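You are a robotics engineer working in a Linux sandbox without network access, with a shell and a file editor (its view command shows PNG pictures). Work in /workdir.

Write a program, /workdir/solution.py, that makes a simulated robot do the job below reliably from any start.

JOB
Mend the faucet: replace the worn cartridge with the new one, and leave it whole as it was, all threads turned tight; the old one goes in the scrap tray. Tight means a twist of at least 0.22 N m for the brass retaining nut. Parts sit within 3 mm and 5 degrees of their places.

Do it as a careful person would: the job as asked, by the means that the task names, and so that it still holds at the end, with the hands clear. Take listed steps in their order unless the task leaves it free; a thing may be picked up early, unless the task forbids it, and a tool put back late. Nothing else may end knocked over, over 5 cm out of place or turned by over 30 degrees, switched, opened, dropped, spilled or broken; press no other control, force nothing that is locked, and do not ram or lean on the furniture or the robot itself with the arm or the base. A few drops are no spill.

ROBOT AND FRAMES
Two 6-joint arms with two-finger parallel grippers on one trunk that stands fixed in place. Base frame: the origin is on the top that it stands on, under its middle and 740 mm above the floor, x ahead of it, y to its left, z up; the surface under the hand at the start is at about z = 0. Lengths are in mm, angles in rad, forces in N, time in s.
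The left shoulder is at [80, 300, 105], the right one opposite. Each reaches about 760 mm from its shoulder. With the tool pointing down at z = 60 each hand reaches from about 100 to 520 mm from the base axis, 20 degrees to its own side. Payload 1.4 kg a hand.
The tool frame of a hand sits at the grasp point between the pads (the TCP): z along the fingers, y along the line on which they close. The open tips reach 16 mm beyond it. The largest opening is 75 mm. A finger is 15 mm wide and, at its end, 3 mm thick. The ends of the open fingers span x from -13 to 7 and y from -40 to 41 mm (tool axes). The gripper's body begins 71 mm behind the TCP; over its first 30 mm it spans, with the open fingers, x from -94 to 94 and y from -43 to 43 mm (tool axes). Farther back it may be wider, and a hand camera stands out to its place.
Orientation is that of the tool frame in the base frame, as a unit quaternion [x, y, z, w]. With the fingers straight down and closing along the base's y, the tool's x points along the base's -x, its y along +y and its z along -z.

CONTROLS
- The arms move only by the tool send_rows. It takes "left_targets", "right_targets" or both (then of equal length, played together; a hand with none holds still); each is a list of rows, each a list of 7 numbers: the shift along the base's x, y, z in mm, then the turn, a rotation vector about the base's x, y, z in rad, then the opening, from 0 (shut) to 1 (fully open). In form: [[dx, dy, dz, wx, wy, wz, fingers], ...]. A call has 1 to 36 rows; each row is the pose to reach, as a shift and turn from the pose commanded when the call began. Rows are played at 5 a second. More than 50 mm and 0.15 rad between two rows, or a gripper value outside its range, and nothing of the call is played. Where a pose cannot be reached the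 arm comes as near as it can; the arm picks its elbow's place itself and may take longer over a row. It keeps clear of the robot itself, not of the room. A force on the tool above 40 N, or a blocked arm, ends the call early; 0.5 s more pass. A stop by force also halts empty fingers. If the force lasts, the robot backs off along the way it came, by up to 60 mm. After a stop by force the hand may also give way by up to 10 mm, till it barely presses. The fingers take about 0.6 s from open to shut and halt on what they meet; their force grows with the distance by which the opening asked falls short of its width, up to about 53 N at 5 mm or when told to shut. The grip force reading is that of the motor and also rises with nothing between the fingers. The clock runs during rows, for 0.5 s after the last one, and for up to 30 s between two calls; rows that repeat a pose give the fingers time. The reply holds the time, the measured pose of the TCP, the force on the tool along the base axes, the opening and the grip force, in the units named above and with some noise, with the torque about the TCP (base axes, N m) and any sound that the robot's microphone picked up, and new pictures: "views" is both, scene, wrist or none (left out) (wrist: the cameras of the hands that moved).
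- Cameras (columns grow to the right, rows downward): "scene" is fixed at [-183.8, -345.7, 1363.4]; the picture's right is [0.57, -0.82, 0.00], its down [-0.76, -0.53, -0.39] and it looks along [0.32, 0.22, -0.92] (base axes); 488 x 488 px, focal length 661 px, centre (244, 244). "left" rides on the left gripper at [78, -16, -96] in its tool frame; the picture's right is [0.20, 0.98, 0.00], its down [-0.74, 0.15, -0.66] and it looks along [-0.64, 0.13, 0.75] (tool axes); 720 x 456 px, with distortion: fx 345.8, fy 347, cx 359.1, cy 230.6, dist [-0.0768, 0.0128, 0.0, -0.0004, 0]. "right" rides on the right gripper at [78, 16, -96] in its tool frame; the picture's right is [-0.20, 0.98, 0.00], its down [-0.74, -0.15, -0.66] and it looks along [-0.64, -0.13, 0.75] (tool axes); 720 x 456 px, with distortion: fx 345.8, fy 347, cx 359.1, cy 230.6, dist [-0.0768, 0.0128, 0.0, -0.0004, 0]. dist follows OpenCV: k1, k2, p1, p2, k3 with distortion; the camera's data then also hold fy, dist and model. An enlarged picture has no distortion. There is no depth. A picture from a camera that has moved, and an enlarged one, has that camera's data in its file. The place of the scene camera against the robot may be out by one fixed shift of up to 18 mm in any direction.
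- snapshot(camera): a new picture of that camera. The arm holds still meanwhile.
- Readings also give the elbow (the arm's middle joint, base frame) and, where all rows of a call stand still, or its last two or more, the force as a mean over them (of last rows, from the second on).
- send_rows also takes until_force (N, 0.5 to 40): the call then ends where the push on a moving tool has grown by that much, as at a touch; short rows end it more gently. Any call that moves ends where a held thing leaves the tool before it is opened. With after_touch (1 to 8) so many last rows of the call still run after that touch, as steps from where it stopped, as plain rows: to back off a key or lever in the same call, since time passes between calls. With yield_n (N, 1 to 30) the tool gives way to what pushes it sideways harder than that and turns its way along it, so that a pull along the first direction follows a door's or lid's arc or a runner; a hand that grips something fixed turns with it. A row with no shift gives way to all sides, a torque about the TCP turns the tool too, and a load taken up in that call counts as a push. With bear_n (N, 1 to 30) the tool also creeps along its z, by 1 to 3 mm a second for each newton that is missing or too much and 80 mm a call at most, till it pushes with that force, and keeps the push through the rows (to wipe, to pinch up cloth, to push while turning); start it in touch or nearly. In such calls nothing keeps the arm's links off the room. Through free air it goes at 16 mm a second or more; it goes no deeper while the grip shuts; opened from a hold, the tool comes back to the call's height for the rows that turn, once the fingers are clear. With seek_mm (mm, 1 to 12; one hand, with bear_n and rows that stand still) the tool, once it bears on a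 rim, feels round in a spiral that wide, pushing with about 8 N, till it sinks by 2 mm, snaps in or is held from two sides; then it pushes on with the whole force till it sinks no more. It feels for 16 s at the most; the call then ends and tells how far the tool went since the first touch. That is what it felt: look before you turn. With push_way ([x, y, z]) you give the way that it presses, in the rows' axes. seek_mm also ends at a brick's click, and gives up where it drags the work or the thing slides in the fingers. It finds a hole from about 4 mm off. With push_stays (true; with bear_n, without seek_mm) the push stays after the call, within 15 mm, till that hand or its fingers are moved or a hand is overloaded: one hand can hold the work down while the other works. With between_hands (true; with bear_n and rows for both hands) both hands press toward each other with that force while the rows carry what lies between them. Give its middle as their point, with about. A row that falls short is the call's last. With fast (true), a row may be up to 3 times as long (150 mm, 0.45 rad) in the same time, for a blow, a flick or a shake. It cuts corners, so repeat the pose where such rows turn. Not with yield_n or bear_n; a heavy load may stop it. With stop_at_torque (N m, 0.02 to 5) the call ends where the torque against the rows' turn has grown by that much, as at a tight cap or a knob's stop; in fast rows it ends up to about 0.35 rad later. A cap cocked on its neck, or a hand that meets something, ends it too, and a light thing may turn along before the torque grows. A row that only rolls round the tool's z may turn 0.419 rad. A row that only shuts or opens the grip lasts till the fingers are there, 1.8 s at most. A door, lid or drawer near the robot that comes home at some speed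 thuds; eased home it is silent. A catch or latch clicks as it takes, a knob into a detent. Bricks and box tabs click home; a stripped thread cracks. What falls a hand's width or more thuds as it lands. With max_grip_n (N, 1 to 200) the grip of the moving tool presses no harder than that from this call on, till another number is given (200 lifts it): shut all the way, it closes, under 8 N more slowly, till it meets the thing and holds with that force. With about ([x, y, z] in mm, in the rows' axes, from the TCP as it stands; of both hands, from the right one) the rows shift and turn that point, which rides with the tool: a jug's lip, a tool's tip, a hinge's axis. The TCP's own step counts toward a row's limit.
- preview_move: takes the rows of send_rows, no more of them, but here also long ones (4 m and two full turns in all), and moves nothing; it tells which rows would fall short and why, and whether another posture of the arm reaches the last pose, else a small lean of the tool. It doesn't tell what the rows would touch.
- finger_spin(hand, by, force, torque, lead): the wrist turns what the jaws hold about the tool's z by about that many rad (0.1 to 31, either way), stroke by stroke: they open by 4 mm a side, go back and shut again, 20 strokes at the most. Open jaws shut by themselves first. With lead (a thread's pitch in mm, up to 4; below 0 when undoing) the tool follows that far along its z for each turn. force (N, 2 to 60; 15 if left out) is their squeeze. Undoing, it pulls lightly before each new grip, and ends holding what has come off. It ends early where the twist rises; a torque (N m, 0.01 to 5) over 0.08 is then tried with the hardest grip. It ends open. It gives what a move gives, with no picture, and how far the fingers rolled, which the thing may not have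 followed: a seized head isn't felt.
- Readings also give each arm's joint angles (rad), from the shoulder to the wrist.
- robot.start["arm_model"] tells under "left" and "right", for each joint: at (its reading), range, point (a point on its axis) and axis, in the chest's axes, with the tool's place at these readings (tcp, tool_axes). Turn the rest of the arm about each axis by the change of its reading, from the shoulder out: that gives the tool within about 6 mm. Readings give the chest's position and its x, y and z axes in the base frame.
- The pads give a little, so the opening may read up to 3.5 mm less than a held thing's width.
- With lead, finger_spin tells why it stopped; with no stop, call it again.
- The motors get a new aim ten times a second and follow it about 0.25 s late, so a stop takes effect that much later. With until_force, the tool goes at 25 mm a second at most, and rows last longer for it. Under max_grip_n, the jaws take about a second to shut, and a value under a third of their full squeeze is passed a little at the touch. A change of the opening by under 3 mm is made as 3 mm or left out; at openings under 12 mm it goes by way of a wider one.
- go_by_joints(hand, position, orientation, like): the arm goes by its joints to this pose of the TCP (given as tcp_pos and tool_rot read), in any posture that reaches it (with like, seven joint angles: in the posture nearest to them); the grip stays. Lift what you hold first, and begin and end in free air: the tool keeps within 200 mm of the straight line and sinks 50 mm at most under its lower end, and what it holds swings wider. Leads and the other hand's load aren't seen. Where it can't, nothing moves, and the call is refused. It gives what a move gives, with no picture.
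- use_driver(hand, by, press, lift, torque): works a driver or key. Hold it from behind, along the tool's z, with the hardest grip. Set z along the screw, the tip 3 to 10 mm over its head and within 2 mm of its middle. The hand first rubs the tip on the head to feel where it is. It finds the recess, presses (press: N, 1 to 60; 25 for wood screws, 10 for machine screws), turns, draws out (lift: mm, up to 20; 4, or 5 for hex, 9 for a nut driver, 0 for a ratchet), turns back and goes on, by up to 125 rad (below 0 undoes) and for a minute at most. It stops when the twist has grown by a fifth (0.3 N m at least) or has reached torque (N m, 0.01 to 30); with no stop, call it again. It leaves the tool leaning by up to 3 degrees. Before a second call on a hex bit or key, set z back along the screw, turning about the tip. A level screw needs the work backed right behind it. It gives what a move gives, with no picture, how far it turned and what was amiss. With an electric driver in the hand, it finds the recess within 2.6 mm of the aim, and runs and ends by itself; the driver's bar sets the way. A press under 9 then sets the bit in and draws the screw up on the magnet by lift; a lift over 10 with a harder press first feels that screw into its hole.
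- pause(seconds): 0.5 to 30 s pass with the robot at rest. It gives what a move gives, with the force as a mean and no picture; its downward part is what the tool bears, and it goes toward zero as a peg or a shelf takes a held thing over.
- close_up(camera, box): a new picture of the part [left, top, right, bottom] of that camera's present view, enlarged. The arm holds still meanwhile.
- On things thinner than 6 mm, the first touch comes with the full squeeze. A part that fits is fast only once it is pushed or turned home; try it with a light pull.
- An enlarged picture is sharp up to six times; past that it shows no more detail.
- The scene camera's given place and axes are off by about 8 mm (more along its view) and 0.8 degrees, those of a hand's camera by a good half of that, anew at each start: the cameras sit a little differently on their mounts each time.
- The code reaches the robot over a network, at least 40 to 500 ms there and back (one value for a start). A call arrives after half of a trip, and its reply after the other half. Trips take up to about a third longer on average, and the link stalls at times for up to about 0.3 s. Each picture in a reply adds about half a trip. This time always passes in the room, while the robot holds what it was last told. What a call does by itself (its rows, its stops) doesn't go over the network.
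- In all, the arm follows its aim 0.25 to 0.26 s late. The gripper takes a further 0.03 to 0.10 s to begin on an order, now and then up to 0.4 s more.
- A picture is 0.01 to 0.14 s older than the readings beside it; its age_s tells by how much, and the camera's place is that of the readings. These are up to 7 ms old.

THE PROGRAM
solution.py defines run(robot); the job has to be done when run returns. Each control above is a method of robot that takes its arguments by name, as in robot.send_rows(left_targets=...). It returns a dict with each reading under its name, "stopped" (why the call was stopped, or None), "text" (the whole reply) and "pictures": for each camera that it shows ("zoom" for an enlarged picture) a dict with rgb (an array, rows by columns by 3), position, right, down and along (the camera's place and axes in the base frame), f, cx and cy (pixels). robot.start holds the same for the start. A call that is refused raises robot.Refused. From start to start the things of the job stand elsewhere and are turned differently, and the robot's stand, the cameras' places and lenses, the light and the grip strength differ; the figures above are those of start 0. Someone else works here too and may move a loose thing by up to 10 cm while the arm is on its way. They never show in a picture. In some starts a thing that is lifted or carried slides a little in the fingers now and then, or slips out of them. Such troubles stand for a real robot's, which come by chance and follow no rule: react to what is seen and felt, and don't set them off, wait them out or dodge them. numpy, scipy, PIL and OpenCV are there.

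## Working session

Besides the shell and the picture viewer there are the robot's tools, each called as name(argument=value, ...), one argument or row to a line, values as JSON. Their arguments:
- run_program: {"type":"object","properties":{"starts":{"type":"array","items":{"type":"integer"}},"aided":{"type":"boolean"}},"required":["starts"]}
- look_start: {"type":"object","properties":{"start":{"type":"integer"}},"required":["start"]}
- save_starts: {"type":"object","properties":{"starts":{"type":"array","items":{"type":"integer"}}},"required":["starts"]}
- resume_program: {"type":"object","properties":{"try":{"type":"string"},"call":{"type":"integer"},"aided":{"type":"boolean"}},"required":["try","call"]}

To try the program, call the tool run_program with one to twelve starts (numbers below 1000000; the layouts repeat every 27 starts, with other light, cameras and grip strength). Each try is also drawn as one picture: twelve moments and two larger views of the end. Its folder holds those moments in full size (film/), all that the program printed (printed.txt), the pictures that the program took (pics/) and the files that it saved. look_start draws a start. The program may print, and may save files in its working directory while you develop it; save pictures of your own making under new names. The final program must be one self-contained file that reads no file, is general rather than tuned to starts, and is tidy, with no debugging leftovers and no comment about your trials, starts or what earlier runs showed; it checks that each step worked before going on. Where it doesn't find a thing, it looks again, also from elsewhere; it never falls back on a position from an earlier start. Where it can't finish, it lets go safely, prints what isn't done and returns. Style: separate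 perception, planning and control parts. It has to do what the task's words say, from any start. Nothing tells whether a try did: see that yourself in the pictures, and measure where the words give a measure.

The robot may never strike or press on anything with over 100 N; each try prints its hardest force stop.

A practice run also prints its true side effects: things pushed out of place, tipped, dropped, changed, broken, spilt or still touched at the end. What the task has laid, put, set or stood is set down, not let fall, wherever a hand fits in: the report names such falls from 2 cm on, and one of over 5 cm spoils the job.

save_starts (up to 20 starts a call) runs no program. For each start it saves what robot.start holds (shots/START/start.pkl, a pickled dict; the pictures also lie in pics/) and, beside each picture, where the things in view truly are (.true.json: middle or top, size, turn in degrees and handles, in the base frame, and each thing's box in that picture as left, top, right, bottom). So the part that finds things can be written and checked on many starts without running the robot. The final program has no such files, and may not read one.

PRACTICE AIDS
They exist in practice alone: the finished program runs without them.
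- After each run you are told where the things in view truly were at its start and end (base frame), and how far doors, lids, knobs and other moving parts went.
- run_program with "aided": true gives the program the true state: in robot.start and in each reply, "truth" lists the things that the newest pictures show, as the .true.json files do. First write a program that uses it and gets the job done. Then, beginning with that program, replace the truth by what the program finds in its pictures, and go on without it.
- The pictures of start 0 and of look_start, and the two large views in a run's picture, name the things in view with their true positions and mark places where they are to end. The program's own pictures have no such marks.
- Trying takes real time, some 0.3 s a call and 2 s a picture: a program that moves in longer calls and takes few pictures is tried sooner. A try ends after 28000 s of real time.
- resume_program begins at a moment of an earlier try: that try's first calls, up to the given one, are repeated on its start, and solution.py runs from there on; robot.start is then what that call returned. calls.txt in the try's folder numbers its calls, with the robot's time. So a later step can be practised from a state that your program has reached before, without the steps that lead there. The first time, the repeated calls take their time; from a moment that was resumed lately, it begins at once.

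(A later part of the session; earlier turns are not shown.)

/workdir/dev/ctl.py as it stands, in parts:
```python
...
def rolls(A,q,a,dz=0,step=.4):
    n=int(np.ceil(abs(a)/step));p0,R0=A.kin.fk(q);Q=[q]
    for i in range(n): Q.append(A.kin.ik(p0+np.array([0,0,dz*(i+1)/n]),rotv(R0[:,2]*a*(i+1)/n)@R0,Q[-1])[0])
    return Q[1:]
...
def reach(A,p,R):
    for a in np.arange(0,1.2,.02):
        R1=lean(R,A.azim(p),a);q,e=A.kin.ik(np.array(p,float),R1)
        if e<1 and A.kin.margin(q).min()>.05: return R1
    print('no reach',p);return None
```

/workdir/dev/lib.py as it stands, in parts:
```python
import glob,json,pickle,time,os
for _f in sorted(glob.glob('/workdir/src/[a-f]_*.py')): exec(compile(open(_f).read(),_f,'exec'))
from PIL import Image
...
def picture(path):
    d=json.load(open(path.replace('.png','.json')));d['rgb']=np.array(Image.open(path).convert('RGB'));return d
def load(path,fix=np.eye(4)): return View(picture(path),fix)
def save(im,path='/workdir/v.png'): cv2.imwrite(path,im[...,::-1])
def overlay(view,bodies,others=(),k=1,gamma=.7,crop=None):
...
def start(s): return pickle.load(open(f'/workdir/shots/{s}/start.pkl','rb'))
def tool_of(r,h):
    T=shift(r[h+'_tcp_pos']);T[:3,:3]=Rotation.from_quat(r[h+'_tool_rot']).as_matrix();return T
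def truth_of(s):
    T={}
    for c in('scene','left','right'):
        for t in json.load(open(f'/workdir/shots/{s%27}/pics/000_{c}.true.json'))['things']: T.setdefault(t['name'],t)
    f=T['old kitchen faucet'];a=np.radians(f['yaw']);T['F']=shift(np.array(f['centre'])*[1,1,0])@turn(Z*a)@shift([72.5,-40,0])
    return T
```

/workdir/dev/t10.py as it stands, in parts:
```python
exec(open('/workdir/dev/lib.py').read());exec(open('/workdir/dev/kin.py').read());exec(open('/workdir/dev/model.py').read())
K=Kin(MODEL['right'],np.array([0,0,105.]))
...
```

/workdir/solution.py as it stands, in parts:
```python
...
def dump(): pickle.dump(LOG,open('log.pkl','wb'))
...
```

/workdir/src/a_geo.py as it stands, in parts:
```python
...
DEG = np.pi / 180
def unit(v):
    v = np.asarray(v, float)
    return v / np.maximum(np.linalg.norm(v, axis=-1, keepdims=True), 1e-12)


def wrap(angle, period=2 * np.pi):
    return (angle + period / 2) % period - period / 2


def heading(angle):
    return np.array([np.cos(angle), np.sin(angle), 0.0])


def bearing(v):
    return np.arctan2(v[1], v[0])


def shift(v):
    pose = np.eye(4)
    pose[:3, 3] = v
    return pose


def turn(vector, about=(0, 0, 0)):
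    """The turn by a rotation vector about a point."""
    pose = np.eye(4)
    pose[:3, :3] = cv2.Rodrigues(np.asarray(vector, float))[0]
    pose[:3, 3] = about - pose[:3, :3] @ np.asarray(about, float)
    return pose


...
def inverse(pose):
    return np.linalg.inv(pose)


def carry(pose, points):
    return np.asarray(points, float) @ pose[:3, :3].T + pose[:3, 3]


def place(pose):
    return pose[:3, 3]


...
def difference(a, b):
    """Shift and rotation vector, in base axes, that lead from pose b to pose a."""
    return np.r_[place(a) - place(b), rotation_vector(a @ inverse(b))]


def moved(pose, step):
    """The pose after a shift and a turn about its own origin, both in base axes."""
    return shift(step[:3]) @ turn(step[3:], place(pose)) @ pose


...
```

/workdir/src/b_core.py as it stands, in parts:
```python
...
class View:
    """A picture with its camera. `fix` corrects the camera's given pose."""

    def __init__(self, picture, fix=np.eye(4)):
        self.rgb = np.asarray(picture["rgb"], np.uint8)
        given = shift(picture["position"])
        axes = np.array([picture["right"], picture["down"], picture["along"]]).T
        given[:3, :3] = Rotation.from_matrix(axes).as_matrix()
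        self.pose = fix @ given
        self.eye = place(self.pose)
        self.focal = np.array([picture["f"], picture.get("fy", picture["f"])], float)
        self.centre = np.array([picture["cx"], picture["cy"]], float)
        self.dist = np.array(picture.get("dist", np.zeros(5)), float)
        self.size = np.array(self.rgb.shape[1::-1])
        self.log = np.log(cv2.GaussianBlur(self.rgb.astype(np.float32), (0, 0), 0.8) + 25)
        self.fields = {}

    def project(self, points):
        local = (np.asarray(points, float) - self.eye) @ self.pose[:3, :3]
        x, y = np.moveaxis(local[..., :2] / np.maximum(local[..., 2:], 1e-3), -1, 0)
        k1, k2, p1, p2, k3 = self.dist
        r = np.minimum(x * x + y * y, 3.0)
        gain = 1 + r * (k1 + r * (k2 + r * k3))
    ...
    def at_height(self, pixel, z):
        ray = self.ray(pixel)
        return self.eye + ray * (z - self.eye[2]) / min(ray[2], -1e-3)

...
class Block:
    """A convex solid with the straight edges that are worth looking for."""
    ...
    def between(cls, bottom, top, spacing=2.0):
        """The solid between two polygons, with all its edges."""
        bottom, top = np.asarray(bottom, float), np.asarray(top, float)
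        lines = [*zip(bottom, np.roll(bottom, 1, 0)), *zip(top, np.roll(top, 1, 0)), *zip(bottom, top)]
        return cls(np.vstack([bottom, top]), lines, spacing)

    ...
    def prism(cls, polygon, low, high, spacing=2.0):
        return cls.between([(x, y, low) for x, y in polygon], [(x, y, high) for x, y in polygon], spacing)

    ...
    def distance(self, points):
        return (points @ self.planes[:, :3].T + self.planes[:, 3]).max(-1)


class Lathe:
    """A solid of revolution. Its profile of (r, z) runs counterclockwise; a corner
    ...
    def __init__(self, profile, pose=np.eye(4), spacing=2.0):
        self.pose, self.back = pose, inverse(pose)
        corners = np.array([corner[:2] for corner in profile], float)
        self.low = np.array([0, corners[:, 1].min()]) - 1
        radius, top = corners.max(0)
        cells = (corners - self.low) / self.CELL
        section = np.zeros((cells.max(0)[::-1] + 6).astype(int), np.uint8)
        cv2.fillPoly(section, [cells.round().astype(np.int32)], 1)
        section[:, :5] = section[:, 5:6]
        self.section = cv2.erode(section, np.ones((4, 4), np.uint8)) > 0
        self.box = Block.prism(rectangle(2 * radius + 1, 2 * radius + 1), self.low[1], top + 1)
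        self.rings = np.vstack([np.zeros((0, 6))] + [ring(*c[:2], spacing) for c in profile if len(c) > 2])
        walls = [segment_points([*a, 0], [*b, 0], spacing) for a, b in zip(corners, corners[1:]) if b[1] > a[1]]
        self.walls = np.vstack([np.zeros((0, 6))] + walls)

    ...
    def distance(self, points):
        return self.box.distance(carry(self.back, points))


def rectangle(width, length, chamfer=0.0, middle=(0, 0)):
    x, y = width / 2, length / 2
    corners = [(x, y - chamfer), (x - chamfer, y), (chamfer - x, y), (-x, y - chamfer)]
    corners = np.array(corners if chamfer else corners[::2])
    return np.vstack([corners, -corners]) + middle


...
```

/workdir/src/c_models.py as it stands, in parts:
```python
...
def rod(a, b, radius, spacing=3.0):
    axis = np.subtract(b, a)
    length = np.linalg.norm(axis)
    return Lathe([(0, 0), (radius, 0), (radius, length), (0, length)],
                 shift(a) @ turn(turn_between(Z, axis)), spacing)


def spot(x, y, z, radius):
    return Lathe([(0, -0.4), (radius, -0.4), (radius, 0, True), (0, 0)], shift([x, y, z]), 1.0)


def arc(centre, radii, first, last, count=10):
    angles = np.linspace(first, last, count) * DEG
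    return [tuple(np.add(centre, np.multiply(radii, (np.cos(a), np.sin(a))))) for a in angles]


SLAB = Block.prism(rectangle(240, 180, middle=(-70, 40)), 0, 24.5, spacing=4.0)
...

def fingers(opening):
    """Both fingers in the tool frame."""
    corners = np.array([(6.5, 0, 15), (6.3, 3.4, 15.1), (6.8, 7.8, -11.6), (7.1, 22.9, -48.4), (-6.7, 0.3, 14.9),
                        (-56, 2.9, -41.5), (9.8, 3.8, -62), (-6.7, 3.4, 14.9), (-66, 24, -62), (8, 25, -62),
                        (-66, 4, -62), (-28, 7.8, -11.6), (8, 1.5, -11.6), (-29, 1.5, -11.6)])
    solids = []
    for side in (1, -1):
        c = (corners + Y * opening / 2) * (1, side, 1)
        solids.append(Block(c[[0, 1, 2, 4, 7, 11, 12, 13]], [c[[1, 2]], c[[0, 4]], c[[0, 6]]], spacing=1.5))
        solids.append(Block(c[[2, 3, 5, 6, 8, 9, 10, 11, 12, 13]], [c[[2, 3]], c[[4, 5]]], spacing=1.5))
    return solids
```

```bash
cd /workdir; python3 - <<'E'
import re
s=open('src/c_models.py').read()
a=s.index('SLAB = ');b=s.index('def fingers')
s=s[:a]+'''SLAB = Block.prism(rectangle(240, 180, middle=(-70, 40)), 0.5, 30, spacing=4.0)
BODY = Lathe([(0, 30), (31.15, 30), (31.15, 35, True), (24.4, 40.1, True), (24.4, 115.5, True), (21.4, 115, True),
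              (21.35, 120.9, True), (19.3, 121.5, True), (19.5, 111), (17.5, 110), (17.5, 81), (0, 81)])
SPOUT = rod((-22, 0, 53.8), (-160, 0, 115.1), 10.6)
NOZZLE = Block([(x, y, z) for x in (-190, -160) for y in (-11, 11) for z in (85, 127)])
FAUCET = [SLAB, BODY, SPOUT]

STEM = Block.prism(rectangle(9.4, 9.9), 134.1, 155.4, spacing=1.5)
RED_DOT, WHITE_DOT = np.array([-14.5, 0, 112.7]), np.array([14.5, 0, 112.7])
CARTRIDGE = [Lathe([(0, 81), (16, 81), (17, 85.8, True), (17, 112.7, True), (12, 112.7, True), (12, 132.8, True),
                    (10.9, 134.1, True), (0, 134.1)], spacing=1.5), STEM]

HEXAGON = [18.4 * heading(a)[:2] for a in np.arange(30, 360, 60) * DEG]
NUT = [Lathe([(12.5, 111), (18.2, 111), (19, 112.2, True), (19, 121.2, True), (12.5, 121.2)], spacing=1.5),
       Block.prism(HEXAGON, 121.2, 133.3, spacing=1.5), spot(0, 0, 133.4, 12.35)]

DOME = [Lathe([(22, 115), (25, 115, True), *arc((13.8, 129.5), (11.2, 13.15), 0, 90, 30), (8.4, 142.65, True),
               (10, 140), (22, 131)], spacing=1.5)]

ARM_SECTION = [(8.1, 162.7), (5, 165.95), (-5, 165.95), (-8.1, 162.7), (-5, 157.5), (5, 157.5)]
LEVER_ARM = Block.between(*([(x, y, z) for x, z in ARM_SECTION] for y in (-14, -85)), spacing=3.0)
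LEVER = [Lathe([(0, 144), (18, 145.8, True), (18, 162.75, True), (14.9, 167, True), (0, 167)], spacing=1.5),
         LEVER_ARM, spot(-5, 0, 167, 2.9), spot(5, 0, 167, 2.9)]


'''+s[b:]
open('src/c_models.py','w').write(s)

s=open('src/b_core.py').read()
s=s.replace('''    """A picture with its camera. `fix` corrects the camera's given pose."""

    def __init__(self, picture, fix=np.eye(4)):
        self.rgb = np.asarray(picture["rgb"], np.uint8)
        given = shift(picture["position"])
        axes = np.array([picture["right"], picture["down"], picture["along"]]).T
        given[:3, :3] = Rotation.from_matrix(axes).as_matrix()
        self.pose = fix @ given
        self.eye = place(self.pose)
''','''    """A picture with its camera, whose pose may be corrected."""

    def __init__(self, picture):
        self.rgb = np.asarray(picture["rgb"], np.uint8)
        self.given = self.pose = frame(picture["position"], [picture[k] for k in ("right", "down", "along")])
''')
s=s.replace('''        self.fields = {}

''','''        self.fields = {}

    @property
    def eye(self):
        return place(self.pose)

''',1)
s=s.replace('''        radius, top = corners.max(0)
''','''        self.radius, self.top = corners.max(0)
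''').replace('''rectangle(2 * radius + 1, 2 * radius + 1), self.low[1], top + 1)''','''rectangle(2 * self.radius + 1, 2 * self.radius + 1), self.low[1], self.top + 1)''')
s=s.replace('''        return self.box.distance(carry(self.back, points))
''','''        x, y, z = carry(self.back, points).T
        return np.max([np.hypot(x, y) - self.radius, self.low[1] - z, z - self.top], 0)
''')
open('src/b_core.py','w').write(s)

s=open('src/a_geo.py').read()
s=s.replace('''def turn(vector''','''def frame(origin, axes):
    pose = shift(origin)
    pose[:3, :3] = Rotation.from_matrix(np.transpose(axes)).as_matrix()
    return pose


def turn(vector''',1)
open('src/a_geo.py','w').write(s)
s=open('dev/lib.py').read()
s=s.replace("def load(path,fix=np.eye(4)): return View(picture(path),fix)","def load(path,fix=np.eye(4)):\n    v=View(picture(path));v.pose=fix@v.given;return v")
s=s.replace("[a-f]_*.py","[a-h]_*.py")
open('dev/lib.py','w').write(s)
E
cat > src/e_chain.py <<'E'


# ============================================================================
# Planning: kinematics, calibration, grips, routes and parking places
# ============================================================================

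class Chain:
    """An arm with a turning base, three pitch joints and a wrist that tilts and rolls.

    `offsets` are what the joints' true angles differ from their readings. The methods
    take and give readings, and poses of where the tool truly is.
    """

    def __init__(self, model, chest):
        used = [i for i, axis in enumerate(model["axis"]) if any(axis)]
        self.zero, self.limits, points, axes = (np.array(model[k])[used] for k in ("at", "range", "point", "axis"))
        self.points, self.axes = carry(chest, points), unit(axes) @ chest[:3, :3].T
        self.tool = chest @ frame(model["tcp"], model["tool_axes"])
        self.offsets = np.zeros(6)
        hanging = np.array([0, *self.zero[1:3], np.pi - self.zero[1:3].sum(), np.pi / 2, 0])
        self.zero, (self.points, self.axes, self.tool) = hanging, self.unfold(hanging)
        self.base = self.points[0] * (1, 1, 0)
        self.wrist = np.array([*self.points[5, :2], self.points[4, 2]])

    def unfold(self, angles):
        """Points and axes of the joints, and the tool's pose, at these true angles."""
        motion, points, axes = np.eye(4), [], []
        for point, axis, angle in zip(self.points, self.axes, angles - self.zero):
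            points.append(carry(motion, point))
            axes.append(motion[:3, :3] @ axis)
            motion = motion @ turn(axis * angle, point)
        return np.array(points), np.array(axes), motion @ self.tool

    def fold(self, pose):
        """The true angles that put the tool at this pose; NaN where it is too far."""
        motion = pose @ inverse(self.tool)
        out = carry(motion, self.wrist) - self.points[0]
        r = turn(-Z * bearing(out)) @ motion
        pitch, tilt, roll = np.arctan2(r[0, 2], r[2, 2]), -np.arcsin(r[1, 2]), np.arctan2(r[1, 0], r[1, 1])
        first, upper, fore, last = (complex(x, -z) for x, _, z in np.diff([*self.points[:4], self.wrist], axis=0))
        span = complex(np.hypot(*out[:2]), -out[2]) - first - last * np.exp(1j * pitch)
        cosine = (abs(span) ** 2 - abs(upper) ** 2 - abs(fore) ** 2) / (2 * abs(upper * fore))
        if abs(cosine) > 1:
            return np.full(6, np.nan)
        elbow = np.arccos(cosine) - np.angle(fore / upper)
        shoulder = np.angle(span / (upper + fore * np.exp(1j * elbow)))
        turns = [bearing(out), shoulder, elbow, wrap(pitch - shoulder - elbow), tilt, roll]
        return self.zero + turns * np.sign(self.axes.sum(1))

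    def pose_at(self, joints):
        return self.unfold(joints + self.offsets)[2]

    def joints_for(self, pose):
        return self.fold(pose) - self.offsets

    def jacobian(self, joints, point):
        points, axes, _ = self.unfold(joints + self.offsets)
        return np.vstack([np.cross(axes, point - points).T, axes.T])

    def margin(self, pose):
        """How far the joints stay from their limits at this pose."""
        joints = self.joints_for(pose)
        return np.nan_to_num(min(*(joints - self.limits[:, 0]), *(self.limits[:, 1] - joints)), nan=-1)

    def outward(self, point):
        return bearing(point - self.base)

    def within_reach(self, pose, margin=0.03):
        """The pose, leaning outward about its TCP by as little as brings it within reach."""
        axis = -heading(self.outward(place(pose)) + np.pi / 2)
        for lean in np.arange(0, 1.2, 0.01):
            leaning = turn(axis * lean, place(pose)) @ pose
            if self.margin(leaning) >= margin:
                return leaning
        raise Trouble("a pose is out of reach")


def hand_pose(position, facing, lean=0.0):
    """The hand with its camera looking toward `facing` and its tips leaning that way by `lean`."""
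    return shift(position) @ turn(Z * facing) @ turn(Y * (np.pi - lean))
E
cat >> src/a_geo.py <<'E'


class Trouble(Exception):
    """A step did not work out."""
E
cat > dev/t11.py <<'E'
exec(open('/workdir/dev/lib.py').read())
st=start(0);chest=frame(st['chest position'],st['chest axes']);print(st.keys())
C={h:Chain(st['arm_model'][h],chest) for h in('left','right')}
rng=np.random.default_rng(0)
for h,c in C.items():
    print(c.points,c.axes,c.tool,sep='\n')
    print(c.fold(tool_of(st,h))*1000,st[h+'_joint angles'])
    e=[];t=time.time()
    for i in range(1000):
        q=c.zero+rng.uniform(-1,1,6)*[1,.5,.5,.5,1.3,2];e.append(difference(c.pose_at(c.joints_for(c.pose_at(q))),c.pose_at(q)))
    print(np.abs(e).max(0)*[1,1,1,1000,1000,1000],time.time()-t)
# sideways insertion feasibility
c=C['right']
for s in range(27):
    F=truth_of(s)['F'];b=place(F);az=c.outward(b);ok=[]
    for a in range(-180,180,10):
        if min(c.margin(hand_pose(b+Z*z,az+a*DEG,-62*DEG)) for z in(140,165,190))>.08: ok.append(a)
    print(s,round(az/DEG),ok)
E
python3 dev/t11.py
```

```text
dict_keys(['stopped', 'text', 't', 'left_tcp_pos', 'left_tool_rot', 'left_ft_force', 'left_torque', 'left_opening', 'left_gripper_force', 'left_joint angles', 'left_elbow', 'right_tcp_pos', 'right_tool_rot', 'right_ft_force', 'right_torque', 'right_opening', 'right_gripper_force', 'right_joint angles', 'right_elbow', 'chest position', 'chest axes', 'pictures', 'arm_model'])
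[[ 59.9  300.    64.1 ]
 [ 79.9  300.01 105.  ]
 [191.71 299.98 344.2 ]
 [443.62 299.92 355.8 ]
 [483.17 300.03 281.83]
 [443.6  300.02 246.5 ]]
[[ 0.  0. -1.]
 [ 0.  1.  0.]
 [ 0.  1.  0.]
 [ 0.  1.  0.]
 [ 1. -0. -0.]
 [ 0. -0.  1.]]
[[ -1.    -0.    -0.   399.61]
 [ -0.     1.     0.   300.04]
 [  0.     0.    -1.   115.55]
 [  0.     0.     0.     1.  ]]
[  10.58  438.76 1325.61 1379.02 1556.67    8.56] [0.01, 0.436, 0.0, 1.328, 1.377, 1.557, 0.009]
[0.05 0.06 0.03 0.24 0.22 0.25] 0.4873785972595215
[[  59.9  -300.     64.1 ]
 [  79.9  -299.98  105.  ]
 [ 195.91 -300.01  342.2 ]
 [ 447.42 -299.95  360.4 ]
 [ 486.98 -299.99  286.41]
 [ 447.51 -300.    251.08]]
[[ 0.  0.  1.]
 [ 0.  1.  0.]
 [ 0.  1.  0.]
 [ 0.  1.  0.]
 [-1. -0. -0.]
 [ 0.  0. -1.]]
[[  -1.     -0.      0.    403.45]
 [  -0.      1.      0.   -299.97]
 [  -0.      0.     -1.    120.11]
 [   0.      0.      0.      1.  ]]
[   8.37  454.88 1283.01 1423.8  1560.63   12.37] [0.009, 0.456, 0.0, 1.285, 1.424, 1.56, 0.012]
[0.05 0.05 0.05 0.38 0.38 0.27] 0.4737129211425781
0 47 [-150, 150]
1 77 [-120, -110, 110, 120]
2 63 [-130, -120, -110, 110, 120, 130]
3 46 [-140, -130, -120, 120, 130, 140]
4 53 [-140, -130, 130, 140]
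5 58 [-130, -120, -110, 110, 120, 130]
6 68 [-140, -130, -120, 120, 130, 140]
7 37 [-150, -140, 140, 150]
8 67 [-120, -110, 110, 120]
9 34 []
10 32 [-130, -120, 120, 130]
11 51 [-130, -120, -110, 110, 120, 130]
12 57 [-130, -120, -110, 110, 120, 130]
13 51 [-160, 160]
14 60 [-120, -110, 110, 120]
15 54 [-130, -120, -110, 110, 120, 130]
16 67 [-130, -120, 120, 130]
17 49 [-140, -130, -120, 120, 130, 140]
18 79 [-120, -110, 110, 120]
19 68 [-120, -110, 110, 120]
20 51 [-130, -120, 120, 130]
21 58 [-120, -110, 110, 120]
22 60 [-130, -120, -110, 110, 120, 130]
23 68 [-140, -130, -120, 120, 130, 140]
24 49 [-160, 160]
25 63 [-140, -130, 130, 140]
26 33 [-130, -120, 120, 130]
```

```bash
cd /workdir; cat > dev/t12.py <<'E'
exec(open('/workdir/dev/lib.py').read())
st=start(0);chest=frame(st['chest position'],st['chest axes'])
c=Chain(st['arm_model']['right'],chest)
for lean,zs in((-54,(55,100)),(36,(18,70)),(0,(18,70))):
  print(lean)
  for r in range(140,460,30):
    b=c.base+X*r
    ok=[a for a in range(0,181,10) if min(c.margin(hand_pose(b+Z*z,a*DEG,lean*DEG)) for z in zs)>.1]
    print(r,ok)
for r in(200,230,260):
  for z in(230,260,300):
    for f in (90,110):
      T=c.within_reach(hand_pose(c.base+[r,0,z],-f*DEG,-25*DEG),.05);M=View(st['pictures']['right']).pose;cam=T@inverse(tool_of(st,'right'))@M
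      v=View(st['pictures']['right']);v.pose=cam
      print(r,z,f,c.joints_for(T),[(v.at_height(p,0)-c.base)[:2].round() for p in((0,0),(360,0),(719,0),(0,200),(360,200),(719,200))])
E
python3 dev/t12.py
```

```text
-54
140 [110, 120, 130, 140]
170 [100, 110, 120, 130, 140, 150]
200 [100, 110, 120, 130, 140]
230 [100, 110, 120, 130, 140]
260 [100, 110, 120, 130, 140]
290 [100, 110, 120, 130]
320 [100, 110, 120, 130]
350 [100, 110, 120, 130]
380 [100, 110, 120]
410 [100, 110, 120]
440 [100, 110, 120]
36
140 [0, 10, 20, 30, 40, 50, 60, 70, 80]
170 [0, 10, 20, 30, 40, 50, 60, 70, 80]
200 [0, 10, 20, 30, 40, 50, 60, 70, 80, 90]
230 [0, 10, 20, 30, 40, 50, 60, 70, 80, 90]
260 [0, 10, 20, 30, 40, 50, 60, 70, 80, 90]
290 [0, 10, 20, 30, 40, 50, 60, 70, 80, 90]
320 [0, 10, 20, 30, 40, 50, 60, 70, 80, 90]
350 [0, 10, 20, 30, 40, 50, 60, 70, 80, 90]
380 [0, 10, 20, 30, 40, 50, 60, 70, 80, 90]
410 [0, 10, 20, 30, 40, 50, 60, 70, 80, 90]
440 [0, 10, 20, 30, 40, 50, 60, 70, 80]
0
140 [0, 10, 20, 30, 40, 50, 60, 70, 80, 90, 100, 110, 120]
170 [0, 10, 20, 30, 40, 50, 60, 70, 80, 90, 100, 110, 120]
200 [0, 10, 20, 30, 40, 50, 60, 70, 80, 90, 100, 110, 120]
230 [0, 10, 20, 30, 40, 50, 60, 70, 80, 90, 100, 110, 120]
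260 [0, 10, 20, 30, 40, 50, 60, 70, 80, 90, 100, 110, 120]
290 [0, 10, 20, 30, 40, 50, 60, 70, 80, 90, 100, 110, 120]
320 [0, 10, 20, 30, 40, 50, 60, 70, 80, 90, 100, 110]
350 [0, 10, 20, 30, 40, 50, 60, 70, 80, 90, 100, 110]
380 [0, 10, 20, 30, 40, 50, 60, 70, 80, 90, 100, 110]
410 [0, 10, 20, 30, 40, 50, 60, 70, 80, 90, 100, 110]
440 [60, 70, 80, 90, 100, 110]
200 230 90 [-0.7  -0.39  1.93  1.48  0.89  0.79] [array([ 57., 175.]), array([351., 163.]), array([1267.,  187.]), array([11., 38.]), array([309., -39.]), array([1346., -291.])]
200 230 110 [-0.74 -0.47  2.    1.48  0.89  1.13] [array([ 80., 287.]), array([370., 152.]), array([935., -61.]), array([-14., 146.]), array([261., -25.]), array([ 785., -341.])]
200 260 90 [-0.78 -0.45  1.91  1.48  0.75  0.7 ] [array([102., 178.]), array([447., 191.]), array([3494.,  486.]), array([58., 38.]), array([390., -51.]), array([ 4212., -1025.])]
200 260 110 [-0.83 -0.52  1.98  1.49  0.75  1.04] [array([125., 296.]), array([466., 180.]), array([1667., -133.]), array([ 36., 144.]), array([324., -31.]), array([1238., -570.])]
200 300 90 [-0.88 -0.5   1.87  1.48  0.55  0.61] [array([170., 188.]), array([653., 254.]), array([635032.,  86526.]), array([125.,  38.]), array([555., -76.]), array([ 550895., -143439.])]
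200 300 110 [-0.93 -0.56  1.95  1.48  0.54  0.95] [array([194., 318.]), array([670., 240.]), array([206583., -20483.]), array([102., 146.]), array([443., -44.]), array([ 4476., -2230.])]
230 230 90 [-0.56 -0.24  1.8   1.48  0.99  0.95] [array([ 46., 186.]), array([340., 156.]), array([940., 140.]), array([-6., 38.]), array([302., -36.]), array([ 978., -191.])]
230 230 110 [-0.58 -0.32  1.86  1.48  1.    1.32] [array([ 68., 304.]), array([355., 144.]), array([760., -42.]), array([-42., 159.]), array([255., -24.]), array([ 667., -270.])]
230 260 90 [-0.6  -0.3   1.76  1.48  0.9   0.91] [array([ 81., 188.]), array([402., 176.]), array([1437.,  206.]), array([32., 38.]), array([356., -45.]), array([1530., -331.])]
230 260 110 [-0.62 -0.37  1.82  1.48  0.92  1.28] [array([ 99., 311.]), array([413., 162.]), array([1011.,  -66.]), array([ -4., 157.]), array([296., -28.]), array([ 854., -365.])]
230 300 90 [-0.66 -0.34  1.69  1.48  0.78  0.87] [array([129., 195.]), array([512., 209.]), array([3898.,  537.]), array([80., 38.]), array([449., -60.]), array([ 4695., -1143.])]
230 300 110 [-0.68 -0.41  1.75  1.48  0.8   1.24] [array([142., 327.]), array([513., 193.]), array([1674., -132.]), array([ 42., 159.]), array([362., -36.]), array([1284., -583.])]
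260 230 90 [-0.47 -0.11  1.68  1.48  1.03  1.05] [array([ 53., 192.]), array([351., 154.]), array([864., 126.]), array([-3., 39.]), array([315., -35.]), array([ 892., -162.])]
260 230 110 [-0.48 -0.18  1.74  1.48  1.06  1.43] [array([ 73., 315.]), array([364., 141.]), array([716., -35.]), array([-49., 169.]), array([267., -24.]), array([ 641., -244.])]
260 260 90 [-0.5  -0.16  1.63  1.48  0.97  1.02] [array([ 83., 194.]), array([401., 170.]), array([1167.,  167.]), array([30., 39.]), array([358., -43.]), array([1221., -246.])]
260 260 110 [-0.51 -0.23  1.69  1.48  0.99  1.4 ] [array([ 98., 322.]), array([409., 156.]), array([884., -52.]), array([-16., 167.]), array([299., -28.]), array([ 771., -312.])]
260 300 90 [-0.54 -0.21  1.55  1.48  0.88  1.  ] [array([124., 200.]), array([487., 197.]), array([2051.,  285.]), array([72., 39.]), array([432., -55.]), array([2230., -503.])]
260 300 110 [-0.55 -0.27  1.62  1.48  0.91  1.38] [array([138., 335.]), array([490., 182.]), array([1272.,  -90.]), array([ 30., 166.]), array([354., -34.]), array([1051., -454.])]
```

```bash
cd /workdir; cat > src/g_arm.py <<'E'


# ============================================================================
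# Control
# ============================================================================

class Arm:
    """One arm with its gripper and its camera."""

    FRICTION = np.array([4, 9, 9, 6, 7, 6]) * 1e-3        # rad by which a moving joint trails its aim
    STIFFNESS = np.array([80, 80, 90, 10, 10, 8]) * 1e3   # N mm per rad

    def __init__(self, robot, side):
        self.robot, self.side = robot, side
        start = robot.start
        self.chain = Chain(start["arm_model"][side], frame(start["chest position"], start["chest axes"]))
        self.read(start)
        self.aim, self.sag, self.fingers = self.joints, np.zeros(6), 1.0

    def read(self, reply):
        axes = Rotation.from_quat(reply[f"{self.side}_tool_rot"]).as_matrix().T
        self.joints = self.chain.fold(frame(reply[f"{self.side}_tcp_pos"], axes))
        self.opening = reply[f"{self.side}_opening"]
        self.torque = np.array(reply[f"{self.side}_torque"])
        self.reply = reply
        return reply

    @property
    def pose(self):
        return self.chain.pose_at(self.joints)

    def rows_to(self, first, last, stride, swing):
        """Aims from one to the other that lie no farther apart than a row may."""
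        for count in range(1, 200):
            aims = np.linspace(first, last, count + 1)
            poses = [self.chain.unfold(aim)[2] for aim in aims]
            steps = np.array([difference(b, a) for a, b in zip(poses, poses[1:])]).reshape(-1, 2, 3)
            if np.all(np.linalg.norm(steps, axis=2) <= (stride, swing)):
                return list(aims[1:])
        raise Trouble("a move is out of reach")

    def play(self, aims, stride=46, swing=0.14, **options):
        """Send joint aims as rows. Returns why the robot stopped early, or None."""
        aims = np.clip(aims, self.chain.limits[:, 0] + 0.004, self.chain.limits[:, 1] - 0.004)
        aims = [aim for a, b in zip([self.aim, *aims], aims) for aim in self.rows_to(a, b, stride, swing)]
        for first in range(0, len(aims), 36):
            batch, origin = aims[first:first + 36], self.chain.unfold(self.aim)[2]
            rows = [[*difference(self.chain.unfold(aim)[2], origin).tolist(), self.fingers] for aim in batch]
            reply = self.read(self.robot.send_rows(**{f"{self.side}_targets": rows}, views="none", **options))
            self.aim = self.joints if reply["stopped"] else batch[-1]
            if reply["stopped"]:
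                return reply["stopped"]
        return None
E
cat > dev/x1.py <<'E'
import pickle
LOG=[]
def run(robot):
    arms={h:Arm(robot,h) for h in('right','left')}
    def rec(A,tag,**k): LOG.append(dict(tag=tag,side=A.side,aim=A.aim.copy(),q=A.joints.copy(),r={a:b for a,b in A.reply.items() if a!='pictures'},**k))
    for h,A in arms.items():
        c=A.chain;sg=1 if h=='left' else -1
        A.play([c.joints_for(c.within_reach(hand_pose(c.base+[270,0,170],0)))]);rec(A,'back')
        for az in(-60,-30,0,30,60):
            a=-sg*az*DEG;T=c.within_reach(hand_pose(c.base+240*heading(a)+225*Z,a+sg*90*DEG,-25*DEG),.05)
            w=[c.joints_for(T)]
            if az==-60: w.insert(0,c.joints_for(c.within_reach(hand_pose(c.base+[240,0,225],0))))
            A.play(w);A.read(robot.snapshot(camera=h));rec(A,'survey')
        A.play([c.joints_for(c.within_reach(hand_pose(c.base+240*heading(sg*.5)+215*Z,sg*.5)))]);rec(A,'rest')
    robot.snapshot(camera='scene')
    rng=np.random.default_rng(int(abs(robot.start['right_tcp_pos'][2])*1000))
    A=arms['right'];c=A.chain;B=A.FRICTION
    T0=c.within_reach(hand_pose(c.base+270*heading(.3)+205*Z,.3+rng.uniform(-1,1)),.12)
    A.play([c.joints_for(T0)]);rec(A,'go')
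    for k in range(12):
        T=moved(T0,rng.normal(size=6)*[1.5,1.5,1.5,.008,.008,.008]);q=c.joints_for(T);mode=k%4
        e=q-A.joints;s=np.tanh(e/1.5e-3)
        if mode==0: w=[q+B*s]
        if mode==1: w=[q+B*s]*2+[q]
        if mode==2: w=[q+B*a*s*(-1)**i for i,a in enumerate([1.7,1.45,1.25,1.05,.85,.65,.45]) for _ in(0,1)]+[q];w=[q+B*a*np.where(e>0,1,-1)*(-1)**i for i,a in enumerate([1.7,1.45,1.25,1.05,.85,.65,.45]) for _ in(0,1)]+[q]
        if mode==3: w=[q+B*a*np.where(e>0,1,-1)*(-1)**i for i,a in enumerate(np.linspace(2.6,.6,10))]+[q]
        A.play(w);rec(A,'settle',mode=mode,target=q,e=e)
        A.read(robot.pause(seconds=1));rec(A,'pause',mode=mode,target=q,e=e)
    T=c.unfold(A.joints)[2];q=A.joints.copy()
    A.read(robot.go_by_joints(hand='right',position=(place(T)+[10,10,-5]).tolist(),orientation=Rotation.from_matrix(T[:3,:3]).as_quat().tolist(),like=A.reply['right_joint angles']))
    rec(A,'gbj',target=c.fold(shift([10,10,-5])@T),e=c.fold(shift([10,10,-5])@T)-q)
    pickle.dump(LOG,open('log.pkl','wb'))
E
cat > dev/build.sh <<'E'
#!/bin/bash
cd /workdir; cat src/[a-h]_*.py "$@" > solution.py; python3 -m py_compile solution.py && wc -l solution.py
E
chmod +x dev/build.sh; dev/build.sh dev/x1.py
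```

```text
608 solution.py
```

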